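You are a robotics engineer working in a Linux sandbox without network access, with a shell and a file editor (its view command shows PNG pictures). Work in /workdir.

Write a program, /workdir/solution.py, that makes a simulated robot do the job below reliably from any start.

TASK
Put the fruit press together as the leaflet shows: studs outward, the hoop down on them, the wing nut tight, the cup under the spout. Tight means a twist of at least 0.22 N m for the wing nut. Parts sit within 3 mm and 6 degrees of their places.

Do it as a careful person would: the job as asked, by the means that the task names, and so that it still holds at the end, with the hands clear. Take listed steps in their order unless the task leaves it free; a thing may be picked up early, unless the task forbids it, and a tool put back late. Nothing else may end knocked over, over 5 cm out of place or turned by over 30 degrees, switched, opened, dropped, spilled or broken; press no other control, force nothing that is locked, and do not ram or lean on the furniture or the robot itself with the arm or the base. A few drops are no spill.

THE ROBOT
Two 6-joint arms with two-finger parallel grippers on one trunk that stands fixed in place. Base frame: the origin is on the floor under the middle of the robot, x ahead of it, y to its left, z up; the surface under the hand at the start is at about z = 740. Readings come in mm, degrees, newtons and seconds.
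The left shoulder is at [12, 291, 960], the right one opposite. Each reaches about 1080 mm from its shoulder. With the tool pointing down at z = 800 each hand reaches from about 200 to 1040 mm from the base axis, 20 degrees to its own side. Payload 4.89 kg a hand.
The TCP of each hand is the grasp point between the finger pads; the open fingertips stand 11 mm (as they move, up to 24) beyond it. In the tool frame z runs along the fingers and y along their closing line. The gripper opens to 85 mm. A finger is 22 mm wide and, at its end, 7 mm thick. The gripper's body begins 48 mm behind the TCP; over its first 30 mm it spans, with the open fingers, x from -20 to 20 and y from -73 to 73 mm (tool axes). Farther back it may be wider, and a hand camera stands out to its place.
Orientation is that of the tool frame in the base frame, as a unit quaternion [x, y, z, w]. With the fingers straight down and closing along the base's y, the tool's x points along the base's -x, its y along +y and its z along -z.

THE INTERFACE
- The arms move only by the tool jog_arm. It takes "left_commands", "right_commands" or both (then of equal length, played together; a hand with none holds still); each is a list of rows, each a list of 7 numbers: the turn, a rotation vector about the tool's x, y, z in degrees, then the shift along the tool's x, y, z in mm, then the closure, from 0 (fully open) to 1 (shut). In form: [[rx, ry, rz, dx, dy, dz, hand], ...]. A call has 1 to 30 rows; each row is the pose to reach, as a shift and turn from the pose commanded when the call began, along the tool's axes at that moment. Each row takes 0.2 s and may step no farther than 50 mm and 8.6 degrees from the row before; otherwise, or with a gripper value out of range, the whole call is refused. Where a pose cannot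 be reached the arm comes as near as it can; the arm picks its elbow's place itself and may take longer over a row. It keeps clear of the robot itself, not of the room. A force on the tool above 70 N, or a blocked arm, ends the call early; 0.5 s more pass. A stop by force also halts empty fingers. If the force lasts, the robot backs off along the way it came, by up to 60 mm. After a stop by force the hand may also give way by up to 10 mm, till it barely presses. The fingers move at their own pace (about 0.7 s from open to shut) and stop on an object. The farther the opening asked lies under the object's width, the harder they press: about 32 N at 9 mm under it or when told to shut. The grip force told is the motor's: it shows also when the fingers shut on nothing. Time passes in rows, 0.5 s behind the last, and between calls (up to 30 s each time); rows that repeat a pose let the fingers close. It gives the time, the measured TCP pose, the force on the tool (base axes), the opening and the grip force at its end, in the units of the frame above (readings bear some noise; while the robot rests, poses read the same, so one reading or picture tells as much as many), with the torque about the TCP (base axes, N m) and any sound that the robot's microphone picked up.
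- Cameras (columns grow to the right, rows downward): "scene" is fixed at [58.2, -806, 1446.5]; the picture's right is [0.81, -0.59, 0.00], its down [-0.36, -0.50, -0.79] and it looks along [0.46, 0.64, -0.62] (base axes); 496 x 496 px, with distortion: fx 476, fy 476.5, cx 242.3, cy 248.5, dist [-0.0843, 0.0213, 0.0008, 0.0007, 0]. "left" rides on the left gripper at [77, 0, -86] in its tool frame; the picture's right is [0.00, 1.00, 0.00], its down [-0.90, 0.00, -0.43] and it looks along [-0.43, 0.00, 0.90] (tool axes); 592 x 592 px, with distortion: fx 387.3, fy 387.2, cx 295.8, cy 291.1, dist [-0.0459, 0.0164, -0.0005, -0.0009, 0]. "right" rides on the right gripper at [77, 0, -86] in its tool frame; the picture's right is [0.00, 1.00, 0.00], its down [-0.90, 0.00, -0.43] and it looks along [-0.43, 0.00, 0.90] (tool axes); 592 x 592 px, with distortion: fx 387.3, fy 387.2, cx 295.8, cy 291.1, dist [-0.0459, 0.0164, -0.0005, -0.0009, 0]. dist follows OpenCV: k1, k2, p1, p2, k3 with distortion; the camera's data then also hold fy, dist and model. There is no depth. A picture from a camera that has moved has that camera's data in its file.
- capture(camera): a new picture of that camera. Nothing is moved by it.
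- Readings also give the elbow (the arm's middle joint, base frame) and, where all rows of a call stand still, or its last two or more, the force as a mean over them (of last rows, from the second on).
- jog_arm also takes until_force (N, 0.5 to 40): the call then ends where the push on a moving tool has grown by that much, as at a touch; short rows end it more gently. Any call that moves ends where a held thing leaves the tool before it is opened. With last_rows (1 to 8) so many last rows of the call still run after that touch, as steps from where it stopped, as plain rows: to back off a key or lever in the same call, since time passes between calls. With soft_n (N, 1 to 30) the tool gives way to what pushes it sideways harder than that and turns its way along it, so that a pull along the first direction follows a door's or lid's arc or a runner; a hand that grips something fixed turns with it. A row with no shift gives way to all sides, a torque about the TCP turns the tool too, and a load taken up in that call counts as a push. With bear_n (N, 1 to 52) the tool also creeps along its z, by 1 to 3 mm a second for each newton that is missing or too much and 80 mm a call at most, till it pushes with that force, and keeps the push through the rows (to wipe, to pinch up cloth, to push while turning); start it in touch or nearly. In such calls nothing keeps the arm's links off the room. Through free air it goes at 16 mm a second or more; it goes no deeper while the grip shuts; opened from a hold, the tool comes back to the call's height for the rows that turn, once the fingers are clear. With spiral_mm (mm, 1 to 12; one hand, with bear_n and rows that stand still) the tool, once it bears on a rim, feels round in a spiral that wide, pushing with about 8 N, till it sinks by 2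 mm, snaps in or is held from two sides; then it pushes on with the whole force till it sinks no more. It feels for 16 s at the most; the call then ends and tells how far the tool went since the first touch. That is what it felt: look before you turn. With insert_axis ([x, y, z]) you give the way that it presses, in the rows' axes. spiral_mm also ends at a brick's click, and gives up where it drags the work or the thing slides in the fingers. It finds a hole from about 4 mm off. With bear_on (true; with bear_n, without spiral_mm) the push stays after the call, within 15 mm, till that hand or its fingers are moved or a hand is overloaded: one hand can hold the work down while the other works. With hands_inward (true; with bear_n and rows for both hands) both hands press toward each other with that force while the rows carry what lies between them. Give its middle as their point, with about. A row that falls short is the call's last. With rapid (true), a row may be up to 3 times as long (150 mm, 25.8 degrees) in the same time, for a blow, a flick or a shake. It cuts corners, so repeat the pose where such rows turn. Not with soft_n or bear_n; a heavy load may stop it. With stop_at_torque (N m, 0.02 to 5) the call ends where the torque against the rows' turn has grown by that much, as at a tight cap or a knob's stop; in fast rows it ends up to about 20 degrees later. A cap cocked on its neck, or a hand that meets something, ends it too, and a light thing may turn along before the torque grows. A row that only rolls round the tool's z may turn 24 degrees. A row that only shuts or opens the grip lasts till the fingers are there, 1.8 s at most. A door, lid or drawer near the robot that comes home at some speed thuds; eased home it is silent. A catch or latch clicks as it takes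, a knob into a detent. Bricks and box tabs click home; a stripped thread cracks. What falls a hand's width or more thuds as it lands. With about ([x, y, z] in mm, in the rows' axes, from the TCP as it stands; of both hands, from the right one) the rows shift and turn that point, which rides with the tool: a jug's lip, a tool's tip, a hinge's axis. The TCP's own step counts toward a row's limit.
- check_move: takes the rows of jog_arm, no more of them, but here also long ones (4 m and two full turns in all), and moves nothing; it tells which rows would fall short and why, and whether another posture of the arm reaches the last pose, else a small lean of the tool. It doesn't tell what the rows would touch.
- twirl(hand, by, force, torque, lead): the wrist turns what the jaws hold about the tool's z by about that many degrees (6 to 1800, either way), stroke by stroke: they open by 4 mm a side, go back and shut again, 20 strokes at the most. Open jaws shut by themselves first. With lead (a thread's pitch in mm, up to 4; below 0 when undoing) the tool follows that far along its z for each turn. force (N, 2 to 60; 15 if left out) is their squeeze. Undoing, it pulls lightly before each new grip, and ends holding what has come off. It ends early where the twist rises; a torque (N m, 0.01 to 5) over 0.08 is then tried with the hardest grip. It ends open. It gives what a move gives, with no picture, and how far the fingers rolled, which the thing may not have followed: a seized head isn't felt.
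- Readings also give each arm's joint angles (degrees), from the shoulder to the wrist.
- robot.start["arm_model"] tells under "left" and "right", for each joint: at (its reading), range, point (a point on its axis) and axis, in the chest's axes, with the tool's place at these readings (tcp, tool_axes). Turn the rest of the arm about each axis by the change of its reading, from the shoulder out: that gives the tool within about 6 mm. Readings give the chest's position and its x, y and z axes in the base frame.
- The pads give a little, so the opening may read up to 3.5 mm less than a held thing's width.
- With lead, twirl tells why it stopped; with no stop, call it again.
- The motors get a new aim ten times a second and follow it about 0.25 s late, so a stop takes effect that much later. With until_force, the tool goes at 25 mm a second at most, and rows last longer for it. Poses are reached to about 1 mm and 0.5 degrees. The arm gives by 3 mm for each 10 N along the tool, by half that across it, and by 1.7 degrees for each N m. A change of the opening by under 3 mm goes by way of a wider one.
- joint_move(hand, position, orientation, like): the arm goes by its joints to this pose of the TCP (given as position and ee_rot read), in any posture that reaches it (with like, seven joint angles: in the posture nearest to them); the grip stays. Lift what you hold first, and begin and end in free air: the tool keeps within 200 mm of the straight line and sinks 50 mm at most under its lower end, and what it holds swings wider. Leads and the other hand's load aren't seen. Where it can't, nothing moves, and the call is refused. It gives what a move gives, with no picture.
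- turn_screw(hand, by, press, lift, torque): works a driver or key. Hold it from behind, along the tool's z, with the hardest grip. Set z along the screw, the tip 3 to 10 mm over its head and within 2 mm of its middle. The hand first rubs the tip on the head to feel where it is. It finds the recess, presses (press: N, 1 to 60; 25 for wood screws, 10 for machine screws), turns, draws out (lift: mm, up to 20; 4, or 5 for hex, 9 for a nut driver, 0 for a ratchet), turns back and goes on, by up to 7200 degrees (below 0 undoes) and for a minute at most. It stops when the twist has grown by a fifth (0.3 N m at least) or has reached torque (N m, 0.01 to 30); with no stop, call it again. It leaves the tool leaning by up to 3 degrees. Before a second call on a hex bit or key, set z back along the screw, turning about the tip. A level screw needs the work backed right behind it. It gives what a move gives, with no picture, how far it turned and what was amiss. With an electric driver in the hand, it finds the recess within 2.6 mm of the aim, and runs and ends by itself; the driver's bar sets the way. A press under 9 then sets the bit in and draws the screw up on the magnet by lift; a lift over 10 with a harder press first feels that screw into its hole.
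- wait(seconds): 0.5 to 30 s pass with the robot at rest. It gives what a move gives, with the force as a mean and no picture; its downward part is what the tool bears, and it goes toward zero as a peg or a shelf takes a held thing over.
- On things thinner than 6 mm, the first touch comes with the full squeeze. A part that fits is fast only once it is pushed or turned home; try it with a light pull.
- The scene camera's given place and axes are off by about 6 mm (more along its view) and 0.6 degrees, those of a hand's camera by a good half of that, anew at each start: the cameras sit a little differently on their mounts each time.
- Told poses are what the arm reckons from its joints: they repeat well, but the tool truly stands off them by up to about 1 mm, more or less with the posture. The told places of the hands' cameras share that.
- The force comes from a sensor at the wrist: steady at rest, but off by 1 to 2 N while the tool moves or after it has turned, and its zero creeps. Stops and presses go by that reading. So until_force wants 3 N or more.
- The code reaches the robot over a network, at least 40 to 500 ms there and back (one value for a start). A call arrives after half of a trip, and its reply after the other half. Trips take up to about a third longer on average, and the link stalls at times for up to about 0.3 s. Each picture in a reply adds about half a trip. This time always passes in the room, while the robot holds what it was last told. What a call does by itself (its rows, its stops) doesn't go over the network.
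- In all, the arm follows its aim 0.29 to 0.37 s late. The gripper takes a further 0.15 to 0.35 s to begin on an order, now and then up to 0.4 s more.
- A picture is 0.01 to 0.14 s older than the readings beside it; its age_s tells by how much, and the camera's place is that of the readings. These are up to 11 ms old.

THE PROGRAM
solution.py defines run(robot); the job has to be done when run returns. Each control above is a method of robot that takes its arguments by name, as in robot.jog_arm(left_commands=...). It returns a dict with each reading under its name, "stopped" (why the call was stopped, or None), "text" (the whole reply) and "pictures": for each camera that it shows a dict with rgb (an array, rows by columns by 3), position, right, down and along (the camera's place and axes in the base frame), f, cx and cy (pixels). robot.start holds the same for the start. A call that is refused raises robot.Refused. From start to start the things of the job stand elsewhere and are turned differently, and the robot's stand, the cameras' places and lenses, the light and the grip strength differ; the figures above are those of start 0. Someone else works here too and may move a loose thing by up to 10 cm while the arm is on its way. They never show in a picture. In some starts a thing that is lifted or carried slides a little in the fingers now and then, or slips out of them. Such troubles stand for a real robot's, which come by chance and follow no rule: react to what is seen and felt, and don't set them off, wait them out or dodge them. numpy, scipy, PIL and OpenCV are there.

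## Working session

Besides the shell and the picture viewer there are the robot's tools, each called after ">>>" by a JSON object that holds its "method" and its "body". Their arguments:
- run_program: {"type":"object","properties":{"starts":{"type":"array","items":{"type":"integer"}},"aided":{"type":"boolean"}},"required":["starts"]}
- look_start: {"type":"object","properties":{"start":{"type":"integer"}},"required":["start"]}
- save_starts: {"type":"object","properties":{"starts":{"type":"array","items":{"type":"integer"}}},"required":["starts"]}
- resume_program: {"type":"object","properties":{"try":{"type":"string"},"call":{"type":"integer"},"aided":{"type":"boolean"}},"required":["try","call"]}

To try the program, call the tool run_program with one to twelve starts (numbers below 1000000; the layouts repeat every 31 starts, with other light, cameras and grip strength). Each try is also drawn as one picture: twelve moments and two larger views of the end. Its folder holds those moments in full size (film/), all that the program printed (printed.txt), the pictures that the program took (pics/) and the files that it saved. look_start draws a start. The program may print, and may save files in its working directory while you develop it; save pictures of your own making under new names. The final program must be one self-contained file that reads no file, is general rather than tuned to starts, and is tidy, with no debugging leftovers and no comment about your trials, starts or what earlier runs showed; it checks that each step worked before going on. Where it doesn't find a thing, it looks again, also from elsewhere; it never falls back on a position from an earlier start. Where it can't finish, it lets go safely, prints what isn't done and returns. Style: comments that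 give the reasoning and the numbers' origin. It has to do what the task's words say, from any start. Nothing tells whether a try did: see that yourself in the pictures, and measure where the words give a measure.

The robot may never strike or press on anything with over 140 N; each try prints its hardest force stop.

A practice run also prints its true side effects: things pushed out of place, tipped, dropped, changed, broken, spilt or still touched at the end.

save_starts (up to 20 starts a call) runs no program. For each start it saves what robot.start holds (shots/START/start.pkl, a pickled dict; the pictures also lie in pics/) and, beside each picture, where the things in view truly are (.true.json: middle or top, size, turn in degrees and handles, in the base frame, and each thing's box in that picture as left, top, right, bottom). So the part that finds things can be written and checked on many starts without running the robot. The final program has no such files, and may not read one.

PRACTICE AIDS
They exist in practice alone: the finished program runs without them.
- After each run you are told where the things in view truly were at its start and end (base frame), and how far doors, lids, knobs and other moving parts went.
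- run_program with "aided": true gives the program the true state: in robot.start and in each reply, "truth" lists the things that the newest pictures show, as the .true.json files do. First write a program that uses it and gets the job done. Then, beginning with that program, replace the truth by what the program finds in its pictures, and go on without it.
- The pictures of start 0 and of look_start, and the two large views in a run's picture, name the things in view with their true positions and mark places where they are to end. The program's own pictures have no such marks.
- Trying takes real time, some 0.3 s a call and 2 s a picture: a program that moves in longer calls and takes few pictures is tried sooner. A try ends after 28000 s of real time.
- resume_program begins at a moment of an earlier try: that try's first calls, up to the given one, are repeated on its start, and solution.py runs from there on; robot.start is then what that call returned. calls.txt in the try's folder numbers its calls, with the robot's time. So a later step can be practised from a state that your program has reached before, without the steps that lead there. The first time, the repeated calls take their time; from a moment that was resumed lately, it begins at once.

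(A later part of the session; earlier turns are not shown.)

```bash
cd /workdir; wc -l src/*.py; cat src/h_job.py
```

```text
   279 src/a_geom.py
   162 src/b_parts.py
   265 src/c_view.py
   299 src/d_find.py
   137 src/e_arm.py
   251 src/f_bench.py
   220 src/g_plan.py
   492 src/h_job.py
  2105 total
# --------------------------------------------------------------------------
# The job
# --------------------------------------------------------------------------

class Seat:
    """Where a part belongs, in the press's frame.

    `rim` is how far above its seat the part can first catch on something,
    `stop` how far above it the hand's way down ends, and `aside` is where it
    comes down, in its own axes, to pass the spindle or the spout. From
    `outlook` above the rim the camera sees enough of the press, and `play` is
    about what the fit leaves.
    """

    def __init__(self, kind, pose, rim, stop=0.0, aside=(0, 0), outlook=12, play=1):
        self.kind, self.pose, self.rim, self.stop, self.aside = kind, pose, rim, stop, aside
        self.outlook, self.play = outlook, play


# The leaflet's steps, in its order.
STEPS = [
    [Seat(BOARD, turn(Z, yaw) @ shift(0, 0.5, TRAY_FLOOR), 18, aside=(0, 12)) for yaw in (0, 180)],
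    [Seat(NOTCHED, shift(x, 0, 78), 14, aside=(x / 5, 0)) for x in (-28, 28)],
    [Seat(PLAIN, turn(Z, 90) @ shift(x, 0, 104), 8, aside=(x / 5, 0)) for x in (28, -28)],
    [Seat(PLATE, shift(z=138), SPINDLE_TOP - 138)],
    [Seat(STAVE, socket, SOCKET_TOP - TRAY_FLOOR) for socket in SOCKETS],
    # Only a finger's corner fits between two staves; past their bevels the hoop slides down by itself.
    [Seat(HOOP, shift(z=130), 32, stop=24.5)],
    [Seat(NUT, shift(z=156), SPINDLE_TOP - 156, stop=10.6)],  # there its thread meets the spindle's
    [Seat(CUP, CUP_SEAT, 3, aside=(22, 0), outlook=60, play=2)],
]
# How far a held part may be off: level with the pads, across them, and upward.
HELD = (1.2, 0.8, 0.5, 0.5, 1.0, 0.4)
SLID = (3, 1.0, 3, 1.5, 3.0, 0.6)
SAGGING = (1.5, 1.0, 1, 4.0, 4.0, 3.0)  # the hoop's weight prises the fingers a little apart
# Where to try when a part catches on a rim; the tightest fit leaves 0.6 mm a side.
PECKS = [(0, 0), (1, 0), (-1, 0), (0, 1), (0, -1), (1, 1), (-1, -1), (1, -1), (-1, 1), (2, 0), (-2, 0)]
NUT_PLAY = 20  # by so much the fingers open around the nut
SNUG, TIGHT = 0.12, 0.29  # N m; the task asks for 0.22, and the reading is good to about 0.03
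DRIFT = 0.25  # N m; by so much the reading may drift over a turn of the wrist
PULL, HOLD_DOWN = 19.0, 48.0  # N; the pads slip at about 27, and the rack levers against the hand that holds it
TRIES = 7


def screwed(degrees):
    """The nut's motion on the spindle's M12 thread, whose pitch is 1.75 mm."""
    return shift(z=-1.75 * degrees / 360) @ turn(Z, -degrees)


class Job:
    def __init__(self, robot):
        self.robot = robot
        self.bench = Bench(robot)
        self.planner = Planner(self.bench)
        self.move = None  # the one under way
        self.focus = None  # where things may have changed if it fails
        self.torque, self.tight = 0.0, False  # of the wing nut

    # ---- taking a part

    def approach(self, move):
        """Look at the part from just above; tell whether it lies as the move was planned for."""
        bench, arm, thing = self.bench, move.arm, move.pick.thing
        thing.pose, self.focus = move.pick.pose, thing.centre
        tool = thing.pose @ move.grip.frame
        arm.opening = OPEN
        bench.travel(arm, shift(*55 * away(tool)) @ tool)
        view = arm.look()
        settle(thing, [view], bench.things, STANDING if thing.kind.fold else ROUND, (10, 4, 3))
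        note("pick", arm.name, thing.kind.name, move.grip.width, "tilt %.0f" % angle(tool[:3, 2], -Z), (thing.pose - move.pick.pose)[:2, 3], thing.support, thing.lead)
        if thing.support < SEEN:
            bench.things.remove(thing)
            raise Trouble(f"the {thing.kind.name} is not where it was")
        for other in [other for kind in LOOSE for other in bench.loose(kind)]:
            if other is not thing and norm(other.centre - thing.centre) < 200 and bench.in_sight(other, view):
                seen = Thing(other.kind, other.pose)
                fit([seen], [view], bench.things[:0], STANDING, (6, 3))
                note("  other", other.kind.name, support(seen, [view], [t for t in bench.things if t is not other]), gap(seen.pose, other.pose)[0])
        distance, turned = gap(thing.pose @ move.grip.frame, tool)
        return distance < 3 and turned < 5

    def grasp(self, arm, thing, grip, opening):
        tool = thing.pose @ grip.frame
        arm.fingers(opening)
        arm.move(shift(*28 * away(tool)) @ tool, 15)
        arm.move(tool, 4, until_force=TOUCH)
        arm.fingers(grip.width - 10)  # the hardest grip
        note("  width", arm.width, grip.width)
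        if not arm.gripping or not -4 < arm.width - grip.width < 2:
            arm.fingers(opening)
            raise Trouble(f"the fingers missed the {thing.kind.name}")

    def pick(self, move):
        arm, thing = move.arm, move.pick.thing
        self.grasp(arm, thing, move.grip, move.pick.opening)
        # The closing fingers centre the part between them.
        off = apply(inverse(arm.pose), (thing.pose @ move.grip.frame)[:3, 3])
        arm.load, arm.hold = thing, shift(off[0], 0, off[2]) @ inverse(move.grip.frame)
        for rack in self.bench.all(RACK):
            if thing.clearance(rack, 2) < 1 and self.wedged(arm):
                return self.pull_free(arm, rack)
        arm.move(shift(z=20) @ arm.pose, 7)

    def wedged(self, arm):
        """Whether the rack, which weighs 2.4 N, comes along by one end at least when the part is lifted a little."""
        start, before = arm.pose, arm.weigh()
        arm.move(shift(z=3.5) @ start, 1)
        weight = arm.weigh() - before
        note("  weight", weight)
        arm.move(start, 1)
        return weight > 0.9

    def pull_free(self, arm, rack):
        """Ease the part out with a steady pull, while the other hand holds the rack down."""
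        helper, start, free = self.bench.other(arm), arm.pose, False
        way = self.planner.hold_down(helper, rack)
        if way is not None:
            helper.opening = 0
            self.bench.go(helper, way[0])
            helper.move(way[1], 10)
            helper.jog(line(helper.pose, shift(z=-10) @ way[2], 2), until_force=TOUCH)
            if abs(helper.pose[2, 3] - way[2][2, 3]) < 8:
                helper.jog([helper.pose] * 10, bear_n=HOLD_DOWN, bear_on=True, insert_axis=(-helper.pose[2, :3]).tolist())
                for _ in range(30):
                    goal = shift(z=min(6, (PULL + arm.force[2]) / STIFFNESS)) @ arm.pose
                    steady = arm.jog(line(arm.pose, goal, 1) + [goal] * 12) and arm.gripping
                    if not steady or arm.pose[2, 3] > start[2, 3] + 22:
                        free = steady and arm.force[2] > -TOUCH
                        break
            if not free:
                arm.fingers(arm.width + 10)
            for pose in way[1::-1]:
                helper.jog(line(helper.pose, pose, 10))
        if not free:
            arm.load.stuck, arm.load.pose = True, start @ arm.hold
            self.release(arm, arm.width + 10)
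            raise Trouble("a part is stuck in the rack")

    def drag(self, move):
        """Draw a lying part along under the shut fingertips: they grip it better than the table does."""
        arm, thing = move.arm, move.pick.thing
        tool, self.focus = thing.pose @ move.grip.frame, thing.centre
        arm.opening = 0
        self.bench.travel(arm, shift(z=50) @ tool)
        arm.move(shift(z=10) @ tool, 10)
        if not arm.jog(line(arm.pose, shift(z=-5) @ tool, 1.3), until_force=TOUCH):
            arm.move(shift(z=-1) @ arm.pose)  # about 8 N in all
            arm.jog(line(arm.pose, move.place.pose @ inverse(move.pick.pose) @ arm.pose, 4), until_force=20)
        thing.pose = move.place.pose
        self.release(arm, 0)
        self.bench.take_stock(thing.centre, 230)

    def sight_load(self, arm, view, felt=False):
        """See how the part sits in the hand.

        One picture hardly tells a part that hangs lower from one that has swung, so
        a slide must fit clearly better; unless the part's height has just been felt.
        """
        thing, things, up = arm.load, self.bench.things, away(arm.pose)
        pivot, before = arm.pose @ shift(z=15), arm.pose @ arm.hold
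        pivot[:3, 0], pivot[:3, 2] = np.cross(pivot[:3, 1], up), up
        loose = SAGGING if thing.kind is HOOP else SLID
        guesses = [(0, 0, HELD, 6)] + [(drop, swung, loose, 12) for drop in ((0,) if felt or thing.kind is HOOP else (0, 4, 9))
                                       for swung in (0, 4, -4, 9, -9, 16, -16)]
        fits = []
        for drop, swung, play, reach in guesses:
            thing.pose = pivot @ shift(z=-drop) @ turn(Y, swung) @ inverse(pivot) @ before
            fit([thing], [view], things, (*play[:2], 0.1, *play[3:]) if felt else play, (reach, 4, 3), pivot)
            slide = (inverse(pivot) @ thing.pose @ inverse(before) @ pivot)[:3, 3]  # never upward
            doubt = 0.07 * (play is SLID) + 0.006 * gap(thing.pose, before)[0] + 0.04 * max(0, slide[2] - 1)
            fits.append((support(thing, [view], things) - doubt * (0.3 if felt else 1), thing.pose))
        share, thing.pose = max(fits, key=lambda each: each[0])
        note("  load", untwist(inverse(pivot) @ thing.pose @ inverse(before) @ pivot), share, fits[0][0], "SLID" * bool(share > fits[0][0]))
        if share < SEEN - 0.05:
            thing.pose = before
            raise Trouble(f"the {thing.kind.name} has shifted in the hand")
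        arm.hold = inverse(arm.pose) @ thing.pose

    # ---- putting it down

    def release(self, arm, opening):
        arm.load = None
        arm.fingers(opening)
        goal = shift(*50 * away(arm.pose)) @ arm.pose
        arm.jog(line(arm.pose, self.bench.raised(arm, goal, 0), 12))
        arm.fingers(OPEN)

    def set_down(self, arm, end, look=True):
        """Put the load down at one end of a move, feeling for what bears it."""
        self.bench.travel(arm, shift(z=30) @ end.pose @ inverse(arm.hold))
        if look:
            self.sight_load(arm, arm.look())
        self.focus = arm.load.centre
        tool = end.pose @ inverse(arm.hold)
        arm.move(shift(z=20) @ tool, 5)
        arm.jog(line(arm.pose, shift(z=-5) @ tool, 1.3), until_force=TOUCH)
        arm.load.pose = end.pose
        self.release(arm, end.opening)

    def peck(self, arm, seat, tool, from_above=True):
        """Lower the load till it touches; tell how far above the end of its way that is."""
        if from_above:  # coming down twice takes up the joints' play
            arm.follow(line(arm.pose, tool(seat.rim + 11), 5) + [tool(seat.rim + 7.5)])
            arm.move(tool(seat.rim + 5))
        else:
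            arm.move(tool(seat.rim + 3.3), 2, until_force=TOUCH)
        # Short rows keep the push under 10 N, though the stop comes a row late.
        arm.jog(line(arm.pose, tool(seat.stop - 2.5), max(1.3, (seat.rim - seat.stop + 7.5) / 20)), until_force=TOUCH)
        if not arm.gripping:
            raise Trouble(f"the {seat.kind.name} has left the hand")
        return arm.pose[2, 3] - tool(seat.stop)[2, 3]

    def insert(self, move, seat, spin):
        """Take the load to its seat, turned by `spin` about its own axis, and keep hold of it."""
        bench, arm = self.bench, move.arm

        def tool(x, y, z):
            return bench.press.pose @ seat.pose @ shift(x, y, z) @ spin @ inverse(arm.hold)

        bench.travel(arm, tool(*seat.aside, seat.rim + 18))
        self.focus = arm.load.centre
        depth, felt = seat.rim - seat.stop, seat.kind is CUP
        if felt:  # the cup passes between ring and spout with 3 mm to spare each way
            arm.hangs_lower(self.peck(arm, seat, functools.partial(tool, *seat.aside)) - depth)
            arm.move(tool(*seat.aside, seat.rim + seat.outlook), 5)
        for pecks in (PECKS[:3], PECKS[:5], PECKS):
            view = arm.look()
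            if not bench.sight_press([view]):
                self.focus = None
                raise Trouble("the press is not where it was")
            self.sight_load(arm, view, felt)
            if not self.planner.feasible(arm, tool(0, 0, seat.stop)):
                raise Trouble(f"the {seat.kind.name} has shifted in the hand")
            if any(seat.aside):
                arm.move(tool(*seat.aside, seat.rim + 3), 5)
            for x, y in seat.play * np.array(pecks):
                height = self.peck(arm, seat, functools.partial(tool, x, y), seat.kind is not CUP)
                note("  peck", x, y, (arm.pose - tool(x, y, seat.stop))[:3, 3], bool(arm.stopped))
                if height < min(6.5, 0.55 * depth):
                    return
                arm.move(shift(z=3) @ arm.pose)
                # A touch higher up than the rim tells by how much the part has slid down.
                felt = height > depth - 1.5
                if height > depth + 1.5:
                    arm.hangs_lower(height - depth)
                    break
            arm.move(tool(*seat.aside, seat.rim + 3), 5)
            arm.move(tool(*seat.aside, seat.rim + seat.outlook), 5)
        raise Trouble(f"the {seat.kind.name} does not go in")

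    def sits(self, thing, seat):
        """Whether the thing is well within the task's 3 mm and 6 degrees of the seat; the nut, whether it is on the thread."""
        off = inverse(self.bench.press.pose @ seat.pose) @ thing.pose
        if thing.kind is NUT:
            off = shift(z=-np.clip(off[2, 3], 0, seat.stop)) @ turn(Z, -heading(off[:, 0])) @ off
        spin = wrap(heading(off[:, 0]), 360 / thing.kind.fold) if thing.kind.fold else 0
        centre = thing.shape.centre
        return norm(apply(off, centre) - centre) < 2.3 and np.hypot(angle(off[:3, 2], Z), spin) < 4.5

    def check(self, arm, thing, seat):
        bench, view = self.bench, arm.look()
        off = inverse(bench.press.pose @ seat.pose) @ thing.pose
        bench.sight_press([view])
        goal = thing.pose = bench.press.pose @ seat.pose @ turn(Z, heading(off[:, 0]))
        thing.lead = min(thing.lead, 1)
        settle(thing, [view], bench.things, (2, 2, 0.5, 1, 1, 3), (8, 4, 3))
        note("  sits", untwist(inverse(goal) @ thing.pose), thing.support, thing.lead)
        if thing.support < SEEN or not self.sits(thing, seat):
            raise Trouble(f"the {thing.kind.name} does not sit right")
        thing.seat = seat

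    # ---- the wing nut

    def stroke(self, arm, nut, pose, grip):
        """For how many rows the arm can screw the nut on from that pose."""
        hand = hand_shape(round(grip.width + NUT_PLAY), round(grip.width))
        for k in range(45):
            tool = pose @ screwed(k * ROW_TURN) @ grip.frame
            if min(arm.slack(tool), arm.slack(shift(z=50) @ tool)) < 3:
                break
            if k % 3 == 0 and self.bench.clearance(arm, tool, [Body(hand, tool)], [nut], 3) < 3:
                break
        return k - 1

    def twist(self, arm, nut, frame, rows):
        """Turn the held nut by so many rows, or till it is tight, and let go."""
        def torque():  # about the spindle
            return arm.torque[2] + np.cross((arm.pose - self.bench.press.pose)[:3, 3], arm.force)[2] / 1000

        pose, start = arm.pose @ inverse(frame), torque()
        end = inverse(self.bench.press.pose @ nut.seat.pose) @ pose @ screwed(rows * ROW_TURN)
        turns = [pose @ screwed(k * ROW_TURN / 2) @ frame for k in range(1, 2 * rows + 1)]
        if end[2, 3] > 1.2:  # twice what the nut's height may be off
            arm.jog(turns[1::2], stop_at_torque=SNUG + DRIFT)
        elif not arm.jog(turns, stop_at_torque=SNUG):  # a stop comes late, so slower here
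            # On the plate, the pads slip round the hub till a wing meets a finger; then
            # the torque grows by 0.1 N m a degree. So go on in small steps, reading it at rest.
            for _ in range(45):
                step = arm.pose @ inverse(frame) @ turn(Z, -1.5) @ frame
                if torque() - start > TIGHT + 0.05 or self.planner.strain(arm, step) == np.inf:
                    break
                arm.follow([step])
                note("    ~tq", torque() - start, arm.posture(arm.pose)[5])
        note("  stroke", rows, arm.stopped, torque() - start, arm.force, arm.posture(arm.pose)[5])
        held, nut.pose = torque(), arm.pose @ inverse(frame)
        arm.fingers(arm.width + NUT_PLAY)
        # The sensor's zero drifts as the wrist turns, so the true torque is what goes when the fingers open.
        self.torque = held - torque()
        note("  torque", self.torque)
        self.release(arm, arm.opening)

    def start_nut(self, move, seat):
        """Set the nut on the spindle, with the wrist wound back, and turn it till the thread holds it."""
        arm, nut = move.arm, move.pick.thing
        top = self.bench.press.pose @ seat.pose @ shift(z=seat.stop)
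        rows, yaw = max((self.stroke(arm, nut, top @ turn(Z, yaw), move.grip), yaw) for yaw in range(0, 360, 15))
        self.insert(move, seat, turn(Z, yaw))
        arm.move(shift(z=-1.5) @ arm.pose)  # about 5 N, so that the thread takes
        arm.load, nut.seat = None, seat
        self.twist(arm, nut, inverse(arm.hold), rows)

    def sight_nut(self, nut, view):
        """See how the wings stand; tell how far the nut still has to go down."""
        bench, fits = self.bench, []
        height = np.clip((inverse(bench.press.pose @ nut.seat.pose) @ nut.pose)[2, 3], 0, nut.seat.stop)
        if not bench.sight_press([view]):
            self.focus = None
            raise Trouble("the press is not where it was")
        home = bench.press.pose @ nut.seat.pose
        for yaw in range(0, 180, 15):
            nut.pose = home @ shift(z=height) @ turn(Z, yaw)
            settle(nut, [view], bench.things, (0.3, 0.3, 3, 0.5, 0.5, 10), (10, 4, 3))
            fits.append((nut.support, inverse(home) @ nut.pose))
        share, off = max(fits, key=lambda each: each[0])
        note("  nut", height, off[:3, 3], share)
        if share < SEEN:
            bench.things.remove(nut)
            raise Trouble("the wing nut is not on the spindle")
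        nut.pose = home @ shift(z=max(0, off[2, 3])) @ turn(Z, heading(off[:, 0]))
        return off[2, 3]

    def tighten(self, nut):
        """Screw the nut down stroke by stroke, with a look and a new grip for each."""
        bench, arm = self.bench, min(self.bench.arms, key=lambda arm: norm(arm.base - nut.centre))
        self.focus = nut.centre
        near = norm(arm.pose[:3, 3] - nut.centre) < 90
        view = arm.look() if near else bench.look_at(arm, nut.centre, 200, 0, 30)
        for _ in range(30):
            if self.sight_nut(nut, view) < 2.3 and self.torque > TIGHT:
                self.tight = True
                return
            # Where reach is short, the fingers take the round hub aslant, and askew of
            # the wings; if even so the wings are in the way, they take the wings' tips.
            options = [Grip(turn(Z, yaw + skew) @ shift(z=height) @ turn(Y, tilt) @ DOWN @ shift(z=-fingertip(width)), width,
                            cost + abs(tilt) / 50) for yaw in (0, 180) for tilt in (0, 12, -12, 25, -25)
                       for skew, width, height, cost in ((0, 24.6, 8, 0), (25, 24.6, 8, 0.25), (-25, 24.6, 8, 0.25), (90, 57.4, 13, 4))]
            lengths = [self.stroke(arm, nut, nut.pose, grip) for grip in options]
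            rows, grip = max(zip(lengths, options), key=lambda each: each[0] / (1 + each[1].cost))
            if rows < 1:
                raise Trouble("the wing nut is out of reach")
            bench.travel(arm, shift(z=50) @ nut.pose @ grip.frame)
            self.grasp(arm, nut, grip, grip.width + NUT_PLAY)
            self.twist(arm, nut, grip.frame, rows)
            view = arm.look()
        raise Trouble("the wing nut does not get tight")

    # ---- the steps

    def goals(self, seat):
        goal = self.bench.press.pose @ seat.pose @ shift(z=seat.stop)
        return [goal @ turn(Z, yaw) for yaw in (range(0, 180, 20) if seat.kind is NUT else (0,))]

    def choose(self, seats):
        """The next move toward filling the seats, and the seat where it ends, if it does."""
        bench, planner = self.bench, self.planner
        parts, goals = bench.loose(seats[0].kind), self.goals(seats[0])
        parts = [part for part in parts if not part.stuck] or parts  # two hands need the room of the others
        # Whatever has fallen on the press or on one of the parts is in the way, so it goes first, from the top.
        strays = [thing for kind in PINCHES for thing in bench.loose(kind) if not thing.stands and (
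            norm((thing.centre - bench.press.pose[:3, 3])[:2]) < 115
            or any(part is not thing and thing.clearance(part, 3) < 2 for part in parts))]
        for group in [[thing] for thing in sorted(strays, key=lambda thing: -thing.centre[2])] + [parts]:
            # A fallen part needs a slanted hand, so it is set in while there is most room.
            for stands, seat in [(False, seat) for seat in seats] + [(True, seats[0])]:
                choice = [part for part in group if part.stands == stands and part.kind is seat.kind]
                if move := choice and planner.best_move(choice, self.goals(seat)):
                    return move, seat
            for thing in group:
                if move := planner.move_aside(thing, goals if thing in parts else []):
                    return move, None
            if move := next(filter(None, map(planner.drag, group)), None):
                return move, None
        return None, None

    def advance(self, seats):
        """One try at a step. It may end early, with a part better known or better placed."""
        bench = self.bench
        for thing, seat in itertools.product(bench.all(seats[0].kind), seats):
            if thing.seat is seat:
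                return self.tighten(thing)
            if self.sits(thing, seat):
                thing.seat = seat
                return
        self.move, _ = move, seat = self.choose(seats)
        if move is None:
            note("no move", seats[0].kind.name)
            bench.take_stock_of_all()
            return 2
        arm, thing = move.arm, move.pick.thing
        if not thing.studied and (not thing.stands or thing.kind is STAVE and thing.lead < 0.5):
            thing.studied = True
            bench.take_stock(thing.centre, 230)
            note("studied", thing.centre, thing.pose[2, :3] * 10, thing.support, thing.lead)
        elif move.grip.width == 0:
            self.drag(move)
        elif self.approach(move):
            self.pick(move)
            if seat is None:
                note("  aside", move.place.pose[:3, 3], move.place.pose[2, :3])
                self.set_down(arm, move.place)
            elif seat.kind is NUT:
                self.start_nut(move, seat)
            else:
                spin = inverse(bench.press.pose @ seat.pose) @ move.place.pose
                self.insert(move, seat, turn(Z, heading(spin[:, 0])))
                self.release(arm, move.place.opening)
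                self.check(arm, thing, seat)

    def empty_hands(self):
        bench = self.bench
        for arm in bench.arms:
            if arm.load and arm.gripping:
                self.set_down(arm, self.planner.refuge(arm) or self.move.pick, look=False)
            elif arm.load:
                # It fell somewhere behind the hand, which went on while the fingers closed.
                back = self.move.pick.pose[:3, 3] - arm.pose[:3, 3]
                self.focus = np.r_[arm.pose[:2, 3] + unit(back[:2]) * min(norm(back[:2]), 80), TABLE + 40]
                bench.things.remove(arm.load)
                arm.load = None
            elif arm.opening < OPEN:
                self.release(arm, arm.width + 8 * arm.gripping)

    def recover(self):
        """After a trouble, see how things lie now."""
        self.empty_hands()
        if self.focus is None:
            self.bench.follow_press()
        else:
            self.bench.take_stock(self.focus)

    def filled(self, seat):
        return any(thing.seat is seat for thing in self.bench.things) and (seat.kind is not NUT or self.tight)

    def vacant(self, seats):
        """The seats that are still to be filled, the farthest first: it leaves the hand least choice."""
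        return sorted((seat for seat in seats if not self.filled(seat)),
                      key=lambda seat: -apply(self.bench.press.pose @ seat.pose, seat.kind.shape.centre)[0])

    def work(self):
        """Go through the steps in their order, till all are done or one has been tried too often."""
        self.bench.explore()
        troubled, tries = False, collections.Counter()
        while (seats := next(filter(None, map(self.vacant, STEPS)), None)) and tries[frozenset(seats)] < TRIES:
            try:
                if troubled:
                    self.recover()
                    troubled = False
                snapshot(self)
                tries[frozenset(seats)] += self.advance(seats) or 0.5
            except (Trouble, self.robot.Refused) as trouble:
                print(f"Trying again: {trouble}.")
                note("TROUBLE", trouble)
                troubled = True
                tries[frozenset(seats)] += 1
                if self.move:
                    self.planner.failures[self.move.arm, id(self.move.grip)] += 1

    def stand_back(self):
        self.empty_hands()
        for arm in sorted(self.bench.arms, key=lambda arm: -arm.pose[2, 3]):
            self.bench.park(arm)


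def run(robot):
    job = Job(robot)
    for stage in (job.work, job.stand_back):
        try:
            stage()
        except (Trouble, robot.Refused) as trouble:
            print(f"Giving up: {trouble}.")
    undone = [seat.kind.name for step in STEPS for seat in step if not job.filled(seat)]
    print("Not done: " + ", ".join(undone) if undone else "The press is put together.")
```

```bash
cd /workdir; cat dev/build.sh dev/ed.py dev/sum.sh dev/n.sh; ls; ls dev; ls runs 2>/dev/null | tail
```

```text
#!/bin/bash
# dev build: src + recorder (+ experiment file)
cd /workdir; { for f in src/[a-z]_*.py; do cat $f; echo; echo; done; cat dev/z_dev.py; [ -n "$1" ] && cat "$@"; } > solution.py; python -m py_compile solution.py && python -m pyflakes solution.py 2>/dev/null | head
def sub(p,*pairs):
    import glob
    p=glob.glob('/workdir/src/'+p+'_*.py')[0]; s=open(p).read()
    for a,b in zip(pairs[::2],pairs[1::2]):
        if isinstance(a,tuple):
            assert s.count(a[0])==1,(p,a,s.count(a[0]))
            i=s.index(a[0]); j=s.index(a[1],i+1) if a[1] else len(s); s=s[:i]+b+s[j:]
        else:
            assert s.count(a)==1,(p,a,s.count(a))
            s=s.replace(a,b)
    open(p,'w').write(s)
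#!/bin/bash
for d in /workdir/runs/$1_start*; do echo "== ${d##*start} tq $(grep '  torque' $d/notes.txt | tail -3 | awk '{printf "%s ",$3}') nut $(grep '  nut' $d/notes.txt | tail -1 | cut -d' ' -f6-) pecks $(grep -c peck $d/notes.txt) w $(grep '  weight' $d/notes.txt | awk '{printf "%s:%s ",$1,$3}') $(grep END $d/notes.txt | cut -d' ' -f3-6)"; grep -E "TROUBLE|no move|gone|EXC|REFUSED" $d/notes.txt | sed 's/TROUBLE//; s/the .* arm stopped short: stopped in//; s/; the comm.*//' | cut -c1-70 | head -12 | tr '\n' ';'; echo; done
#!/bin/bash
# n.sh run from to
awk -v a=$2 -v b=$3 '$1>=a && $1<=b' /workdir/runs/$1/notes.txt | grep -vE "snap t|~|  other" | sed 's/array//g; s/; the commanded pose.*//' | cut -c1-190
__pycache__
dev
pics
runs
shots
solution.py
src
start0
tmp
arm0.py
basic.py
build.sh
c_view_old.py
e1.py
e2.py
e3.py
e4.py
e5.py
ed.py
fl.py
last.sh
lib.py
meas.py
mont.py
n.sh
par.sh
rp.py
sum.sh
x1.py
x2.py
x3.py
x4.py
x5.py
x6.py
x7.py
x8.py
xr.py
z_dev.py
028_start161
028_start164
028_start166
028_start169
028_start170
028_start174
029_start14
029_start16
029_start17
029_start22
```

```bash
cd /workdir; cat src/e_arm.py src/f_bench.py
```

```text
# --------------------------------------------------------------------------
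# The arms
# --------------------------------------------------------------------------

DOWN = turn(Y, 180)  # the fingers straight down, closing along y
OPEN = 85.0
CAMERA_AT = np.array([77.0, 0, -86])
# Link lengths, read from robot.start["arm_model"].
UPPER_ARM, FOREARM, WRIST_OFFSET, WRIST_LINK, TOOL_LENGTH = 425.0, 392.2, 134.0, 100.0, 242.0
LINK_RADIUS = 68.0  # balls this big, around the joints, hold all of the arm
HAND_BALLS = [(0, 20, -30), (0, -20, -30), (35, 0, -100), (0, 0, -100), (0, 0, -170)]
TRUNK = Body(Shape(200).box(-150, 110, -300, 300, 0, 1500).finish(), np.eye(4))  # as check_move tells of it
ROW, ROW_TURN = 45.0, 8.0  # a little under what one row may step
STIFFNESS = 1.8  # N for each mm that the hand is held back, as measured
TOUCH = 4.0  # N; the force reads up to 2 N off while the tool moves


def line(start, end, step=ROW, degrees=ROW_TURN):
    """Poses along the straight way, without the first."""
    distance, turned = gap(start, end)
    count = int(max(distance / step, turned / degrees)) + 1
    change = rotvec(inverse(start) @ end)
    return [shift(*(end - start)[:3, 3] * k / count) @ start @ turn(change, k / count) for k in range(1, count + 1)]


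class Arm:
    """One arm with its hand and camera: what it reaches, and its simplest moves."""

    def __init__(self, robot, name):
        self.robot, self.name = robot, name
        self.side = 1 if name == "left" else -1
        self.base = np.add(robot.start["chest position"], robot.start["arm_model"][name]["point"][0])
        self.camera = Camera()
        self.bias, self.pictures = np.zeros(3), 0  # the tool's reading is up to 1 mm off the camera's told place
        self.read(robot.start)
        self.opening = min(self.width, OPEN)  # the width last asked for
        self.load = self.hold = None  # the thing it holds, and its pose in the tool frame

    def read(self, reply):
        self.pose = shift(*self.bias + reply[self.name + "_position"])
        self.pose[:3, :3] = Rotation.from_quat(reply[self.name + "_ee_rot"]).as_matrix()
        self.width = reply[self.name + "_width"]
        self.force, self.torque = (np.array(reply[f"{self.name}_wrist_{k}"]) for k in ("force", "torque"))
        self.stopped = reply["stopped"]

    def posture(self, pose):
        """The arm's pan, its wrist's reach and height, and the hand's pitch, lean and roll; also for many poses."""
        x, y, z = (pose[..., :3, 3] - TOOL_LENGTH * pose[..., :3, 2] - self.base).T
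        out = np.sqrt(np.maximum(x ** 2 + y ** 2 - WRIST_OFFSET ** 2, 1.0))
        pan = np.arctan2(y, x) + self.side * np.arctan2(WRIST_OFFSET, out)
        east, north, up, _ = np.swapaxes((pose @ DOWN).T, 0, 1)
        ahead, across = np.cos(pan) * east + np.sin(pan) * north, np.cos(pan) * north - np.sin(pan) * east
        pitch, lean, roll = np.arctan2(ahead[2], up[2]), -np.arcsin(np.clip(across[2], -1, 1)), np.arctan2(across[0], across[1])
        return np.array([np.degrees(pan), out - WRIST_LINK * np.cos(pitch), z + WRIST_LINK * np.sin(pitch),
                         *np.degrees([pitch, lean, roll])]).T

    def tool(self, posture):
        pan, out, up, pitch, lean, roll = posture
        return (shift(*self.base) @ turn(Z, pan) @ shift(out, -self.side * WRIST_OFFSET, up) @ turn(Y, pitch)
                @ shift(WRIST_LINK) @ turn(X, lean) @ turn(Z, roll) @ DOWN @ shift(z=TOOL_LENGTH))

    def slack(self, pose):
        """How far, in mm or degrees, the pose lies within the joints' ranges; also for many poses."""
        pan, out, up, pitch, lean, roll = self.posture(pose).T
        stretch = np.hypot(out, up)
        return np.min([UPPER_ARM + FOREARM - 4 - stretch, stretch - 172, out - 40, 173 - abs(roll),
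                       120 - abs(pan), 75 - abs(lean), 100 - abs(pitch + 20)], axis=0).T

    def joints(self, pose):
        """Points along the arm, the last four on its wrist; the elbow is always up."""
        pan, out, up, pitch, _, _ = self.posture(pose)
        stretch = np.hypot(out, up)
        cosine = (UPPER_ARM ** 2 + stretch ** 2 - FOREARM ** 2) / (2 * UPPER_ARM * stretch)
        rise = np.arctan2(up, out) + np.arccos(np.clip(cosine, -1, 1))
        elbow, wrist = UPPER_ARM * np.array([np.cos(rise), 0, np.sin(rise)]), np.array([out, 0, up])
        inward = -self.side * WRIST_OFFSET * Y
        links = np.vstack([np.linspace(0, elbow, 6) + inward, np.linspace(elbow, wrist, 6), wrist + inward / 2, wrist + inward])
        return np.vstack([apply(shift(*self.base) @ turn(Z, pan), links), apply(pose, -TOOL_LENGTH * Z)])

    def sweep(self, start, end):
        """Poses from start to end that change the posture evenly, so that no joint meets its stop."""
        first, last = self.posture(start), self.posture(end)
        for count in itertools.count(len(line(start, end))):
            poses = [self.tool(posture) for posture in np.linspace(first, last, count + 1)]
            if all(distance < ROW and turned < ROW_TURN for distance, turned in map(gap, poses, poses[1:])):
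                return poses[1:]

    def jog(self, poses, **options):
        """Play the poses as rows, and tell whether the hand got to the last.

        Rows count from the pose last commanded, but are reckoned here from the
        one measured: so each call makes up for the error of the one before.
        """
        closure = 1 - self.opening / OPEN
        for first in range(0, len(poses), 20):  # so few rows turn by less than 180 degrees
            batch = line(self.pose, poses[first]) + poses[first + 1:first + 20]
            steps = [inverse(self.pose) @ pose for pose in batch + batch[-1:]]
            rows = [np.r_[rotvec(step), step[:3, 3], closure].round(4).tolist() for step in steps]
            self.read(self.robot.jog_arm(**{self.name + "_commands": rows}, **options))
            if self.load:
                self.load.pose = self.pose @ self.hold
            distance, turned = gap(self.pose, batch[-1])
            if self.stopped or distance > 12 or turned > 3:
                return False
        return True

    def follow(self, poses, **options):
        if not self.jog(poses, **options):
            raise Trouble(f"the {self.name} arm stopped short: {self.stopped}")

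    def move(self, pose, step=ROW, **options):
        self.follow(line(self.pose, pose, step), **options)

    def fingers(self, opening):
        self.opening = float(np.clip(opening, 0, OPEN))
        self.read(self.robot.jog_arm(**{self.name + "_commands": [[0] * 6 + [1 - self.opening / OPEN]]}))

    @property
    def gripping(self):
        return self.width > self.opening + 1.2

    def weigh(self):
        self.read(self.robot.wait(seconds=1))
        return -self.force[2]

    def hangs_lower(self, by):
        self.hold = inverse(self.pose) @ shift(z=-by) @ self.pose @ self.hold

    def hand(self, pose=None):
        return Body(hand_shape(round(self.width)), self.pose if pose is None else pose)

    def look(self):
        picture = self.robot.capture(camera=self.name)["pictures"][self.name]
        self.pictures += 1
        change = (picture["position"] - apply(self.pose, CAMERA_AT)) / self.pictures
        self.bias, self.pose = self.bias + change, shift(*change) @ self.pose
        return View(picture, self.camera, self.hand())
# --------------------------------------------------------------------------
# The bench: what is known to be where, and how to get about and look
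# --------------------------------------------------------------------------

LOOSE = (HOOP, PLATE, CUP, RACK, BOARD, PLAIN, NOTCHED, STAVE, NUT)  # the least mistakable first
MARGIN = 18.0  # mm kept from everything on a long move; it ends up to 3 mm off and rounds its corners
# Where to look, from the spindle, and with which yaw and pitch: the table's
# front half is seen about three times over, from different sides.
SURVEY = [(-190, 40, -40, 22), (-150, 260, -100, 28), (70, 260, -25, 20), (50, 460, 25, 20),
          (-140, 400, 90, 28), (-170, 470, 0, 15), (-170, 230, 15, 15),
          (-190, -140, -20, 15), (70, -300, 25, 18), (60, -500, -25, 18), (-100, -380, -80, 25), (-170, -460, 10, 15)]


def viewpoint(target, distance, yaw, pitch):
    """The tool's pose that shows the target a little above the open fingers."""
    return (shift(*target) @ turn(Z, yaw) @ turn(Y, -pitch) @ shift(z=distance) @ turn(Y, 15) @ DOWN
            @ shift(*-CAMERA_AT))


class Bench:
    def __init__(self, robot):
        self.robot = robot
        self.arms = [Arm(robot, name) for name in HANDS]
        self.things = []
        self.table = self.press = None
        self.middle = np.zeros(3)  # where the press roughly is
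        self.rounds = self.surveys = 0

    def all(self, kind):
        return [thing for thing in self.things if thing.kind is kind]

    def loose(self, kind):
        return [thing for thing in self.all(kind) if not thing.seat]

    def other(self, arm):
        return self.arms[arm is self.arms[0]]

    # ---- getting about

    def parked(self, arm):
        return shift(400, self.middle[1] / 2 + 560 * arm.side, TABLE + 360) @ DOWN

    def clearance(self, arm, pose, bodies, ignore=(), limit=MARGIN, idle_pose=None):
        """How far the bodies, and the arm with its tool at the pose, stay from all else; the other arm counts as parked."""
        idle = self.other(arm)
        spare = 30 * (idle_pose is None)  # where a move ends, leave room to get there
        idle_pose = self.parked(idle) if spare else idle_pose
        joints, idle_joints = arm.joints(pose), idle.joints(idle_pose)
        wrist, idle_balls = joints[-4:], np.vstack([idle_joints, apply(idle_pose, HAND_BALLS)])
        gaps = [limit, joints[:, 2].min() - LINK_RADIUS - TABLE, TRUNK.distance(wrist, 200).min() - LINK_RADIUS,
                norm(joints[:, None] - idle_balls).min() - 2 * LINK_RADIUS - spare]
        for body in bodies:
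            gaps += [body.distance(idle_joints, 200).min() - LINK_RADIUS - spare,
                     body.clearance(idle.hand(idle_pose), limit + spare) - spare, TRUNK.distance(body.cloud, limit).min()]
        if self.table:  # a wall may stand right behind the table, and 100 mm beside it
            low, high = self.table.shape.corners.min(0), self.table.shape.corners.max(0)
            gaps.append(np.min([high[0] - wrist[:, 0], high[1] + 95 - wrist[:, 1], wrist[:, 1] - low[1] + 95]) - LINK_RADIUS)
        for thing in self.things:
            if thing not in ignore:
                gaps += [body.clearance(thing, limit) for body in bodies]
                near = joints[thing.distance(joints, LINK_RADIUS + limit) < LINK_RADIUS + limit]
                gaps += [norm(thing.cloud - joint).min() - LINK_RADIUS for joint in near]
        return min(gaps)

    def roomy(self, arm, pose, idle_pose=None):
        """Whether the arm, with what it holds, can pass through the pose at speed."""
        bodies = [Body(hand_shape(OPEN, 0), pose)]
        if arm.load:
            bodies = [arm.hand(pose), Body(arm.load.shape, pose @ arm.hold)]
        return (arm.slack(pose) > 0 and min(body.bottom for body in bodies) > TABLE + MARGIN
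                and self.clearance(arm, pose, bodies, [arm.load], MARGIN, idle_pose) >= MARGIN)

    def raised(self, arm, pose, height):
        """The pose lifted to the height, leaning toward the shoulder if it is out of reach otherwise."""
        pose = shift(z=max(0, height - pose[2, 3])) @ pose
        across = unit(np.cross(pose[:3, 3] - arm.base, Z))
        leaning = (about(pose[:3, 3], turn(across, lean)) @ pose for lean in range(0, 25, 2))
        return next((each for each in leaning if arm.slack(each) > 0), pose)

    def route(self, arm, goal):
        """Poses that lead up, across as low as there is room, and down to the goal."""
        start = arm.pose
        low = min(start[2, 3], goal[2, 3])
        for height in np.arange(low, TABLE + 480, 20):
            first, last = (self.raised(arm, pose, height) for pose in (start, goal))
            across = arm.sweep(first, last)
            halfway = [line(a, b, gap(a, b)[0] * 0.6 + 0.01)[0] for a, b in zip([first] + across, across)]
            if all(self.roomy(arm, pose, self.other(arm).pose) for pose in halfway + across[:-1]):
                up = line(start, first, 25) + [first] if gap(start, first)[0] > 1 else []
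                down = [last] + line(last, goal, 25) if gap(last, goal)[0] > 1 else []
                return up + across, down
        raise Trouble(f"no free way for the {arm.name} arm")

    def go(self, arm, goal):
        for poses in self.route(arm, goal):
            arm.follow(poses)

    def park(self, arm):
        if gap(arm.pose, self.parked(arm))[0] > 40:
            self.go(arm, self.parked(arm))

    def travel(self, arm, goal):
        """Go to the goal through free air, while the other arm waits aside."""
        self.park(self.other(arm))
        self.go(arm, goal)

    # ---- looking

    def look_at(self, arm, target, distance, yaw, pitch):
        """A picture of the target, from as near the wished direction as the arm can get."""
        def direction(turned, pitched):
            return (turn(Z, turned) @ turn(Y, -pitched))[:3, 2]

        def misfit(option):
            farther, turned, pitched = option
            return angle(direction(yaw, pitch), direction(turned, pitched)) + 0.15 * abs(turned - yaw) + abs(farther - distance) / 10

        options = itertools.product(distance * np.array([1, 0.85, 1.2]), yaw + np.arange(-180, 180, 10), range(5, 56, 5))
        for option in sorted(options, key=misfit):
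            pose = viewpoint(target, *option)
            if arm.slack(pose) > 8 and self.roomy(arm, pose):
                arm.opening = OPEN
                self.travel(arm, pose)
                return arm.look()
        raise Trouble("no viewpoint is in reach")

    def arm_for(self, point):
        return self.arms[int(point[1] < self.middle[1])]

    def find_press(self):
        """Find the press by its red tray, and learn from it how the hands' cameras truly sit."""
        scene, views, sightings = Camera(), [], []
        for attempt in range(3):
            overview = [View(self.robot.capture(camera="scene")["pictures"]["scene"], scene)]
            self.middle = red_disc(overview + [arm.look() for arm in self.arms])[0]
            for arm in self.arms[::-1]:
                for yaw, pitch in ((70, 35), (0, 12), (-90, 30)):
                    views.append(self.look_at(arm, self.middle, 330 + 60 * attempt, arm.side * yaw, pitch))
                    sightings.append((views[-1], press_in(views[-1], red_disc(views[-1:])[0])))
            sightings = [(view, press) for view, press in sightings if press]
            # Someone may have moved it meanwhile: only what agrees with the last sighting counts.
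            sightings = [(view, press) for view, press in sightings if np.all(np.less(gap(press.pose, sightings[-1][1].pose), (18, 3)))]
            if all(sum(view.camera is arm.camera for view, _ in sightings) > 1 for arm in self.arms):
                self.press = calibrate(sightings)
                self.things.append(self.press)
                return [view for view, _ in sightings]
        raise Trouble("the press is not to be seen")

    def move_press(self, pose):
        change, self.press.pose = pose @ inverse(self.press.pose), pose
        for thing in self.things:
            if thing.seat:
                thing.pose = change @ thing.pose

    def sight_press(self, views):
        """Fit the press to the pictures, and tell whether they show it. The fit takes up the arm's own error too."""
        seen = Thing(PRESS, upright(self.press.pose))
        others = [thing for thing in self.things if thing is not self.press]
        fit([seen], views, others, (4, 4, 0.7, 0.12, 0.12, 3), (8, 4, 3))
        share = support(seen, views, others)
        note("  press", untwist(inverse(self.press.pose) @ seen.pose), share)
        # Little is left to see of the full press; but that it is just where it was speaks for it too.
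        shown = share > SEEN - 0.1 * (gap(seen.pose, self.press.pose)[0] < 1.5)
        if shown:
            self.move_press(seen.pose)
        return shown

    def follow_press(self):
        """Find the press again after it has been moved."""
        views, before = self.look_around(self.press.centre, 430), self.press.pose
        for pose in [before] + press_poses(views, before[:3, 3], 130):
            self.move_press(pose)
            if self.sight_press(views):
                return
        self.move_press(before)

    def look_around(self, point, distance):
        """Three pictures of a point, from other sides each time."""
        arm = self.arm_for(point)
        self.rounds += 1
        first = wrap(25 * self.rounds, 70)
        return [self.look_at(arm, point, distance, first + arm.side * yaw, pitch) for yaw, pitch in ((-80, 35), (0, 15), (80, 35))]

    def survey(self):
        """Pictures of the whole table, from other sides each time."""
        views = []
        for k, (x, y, yaw, pitch) in enumerate(SURVEY):
            target = self.press.pose[:3, 3] + (x, y, 25)
            yaw += wrap(50 * self.surveys, 170) * (-1) ** k
            views.append(self.look_at(self.arm_for(target), target, 450 - 70 * (self.surveys % 2), yaw, pitch))
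        self.surveys += 1
        return views

    def explore(self):
        views = self.find_press() + self.survey()
        fit([self.press], views, [], STANDING, (6, 4, 3), adjust=with_cameras(views))
        self.table = table_top(views)
        # The leaflet stands behind the press and faces the robot.
        spindle = self.press.pose[:3, 3]
        behind = Search(views, self.things, spindle + (100, -240, 0), spindle + (320, 240, 0), self.table)
        self.things += behind.find(LEAFLET, 1, [turn(Z, yaw) for yaw in np.arange(-24, 24.1, 1.5)], [TABLE])
        self.gather(views, spindle, 900)
        kit = [thing for thing in self.things if thing.kind is not LEAFLET]
        fit(kit, views, kit, STANDING, (4, 3), adjust=with_cameras(views))
        if self.missing():
            self.gather(views + self.survey(), spindle, 900)

    def missing(self):
        return [(kind, kind.count - len(self.all(kind))) for kind in LOOSE if kind.count > len(self.all(kind))]

    def gather(self, views, point, reach):
        """Search the pictures, within reach of a point, for the things that are missing."""
        corners = self.table.shape.corners[:, :2]
        low = np.maximum(point[:2] - reach, corners.min(0) - 24)
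        high = np.minimum(point[:2] + reach, corners.max(0))
        search = Search(views, self.things, (*low, TABLE + 2), (*np.maximum(low, high), TABLE + 200), self.table)
        n = len(self.things)
        for kind, count in self.missing():
            self.things += search.standing(kind, count)
        for levels in ((0, 10), np.r_[17, 25, TRAY_FLOOR:SPINDLE_TOP:8]):  # on the table; on the rack or the press
            for kind, count in self.missing():
                self.things += search.fallen(kind, count, np.add(TABLE, levels))
        note("gather", [(t.kind.name, t.centre.round(), t.pose[2, :3].round(2), round(float(t.support), 2)) for t in self.things[n:] if n > 5 or t.pose[2, 2] < 0.99], "missing", [(k.name, c) for k, c in self.missing()])

    def in_sight(self, thing, view):
        """Whether the picture must show the thing well, if it is where it is thought to be."""
        points = thing.cloud[::len(thing.shape.cloud) // 30]
        return (norm(view.eye - thing.centre) < 600
                and view.shows(points, [other for other in self.things if other is not thing]).mean() > 0.6)

    def verify(self, views):
        """Fit the loose things that two pictures must show, and forget those that are gone."""
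        for thing in [thing for kind in LOOSE for thing in self.loose(kind)]:
            good = [view for view in views if self.in_sight(thing, view)]
            if len(good) > 1:
                settle(thing, good, self.things, STANDING if thing.stands else ANYHOW, (8, 4, 3))
                if thing.support < SEEN:
                    note("gone", thing.kind.name, thing.centre, thing.support)
                    self.things.remove(thing)

    def take_stock(self, point, distance=340):
        """Look again around a point: at what is known there, and for what is missing."""
        views = self.look_around(point, distance)
        self.verify(views)
        if self.missing():
            self.gather(views, point, 240)

    def take_stock_of_all(self):
        views = self.look_around(self.press.centre, 380) + self.survey()
        self.verify(views)
        self.gather(views, self.press.centre, 900)
```

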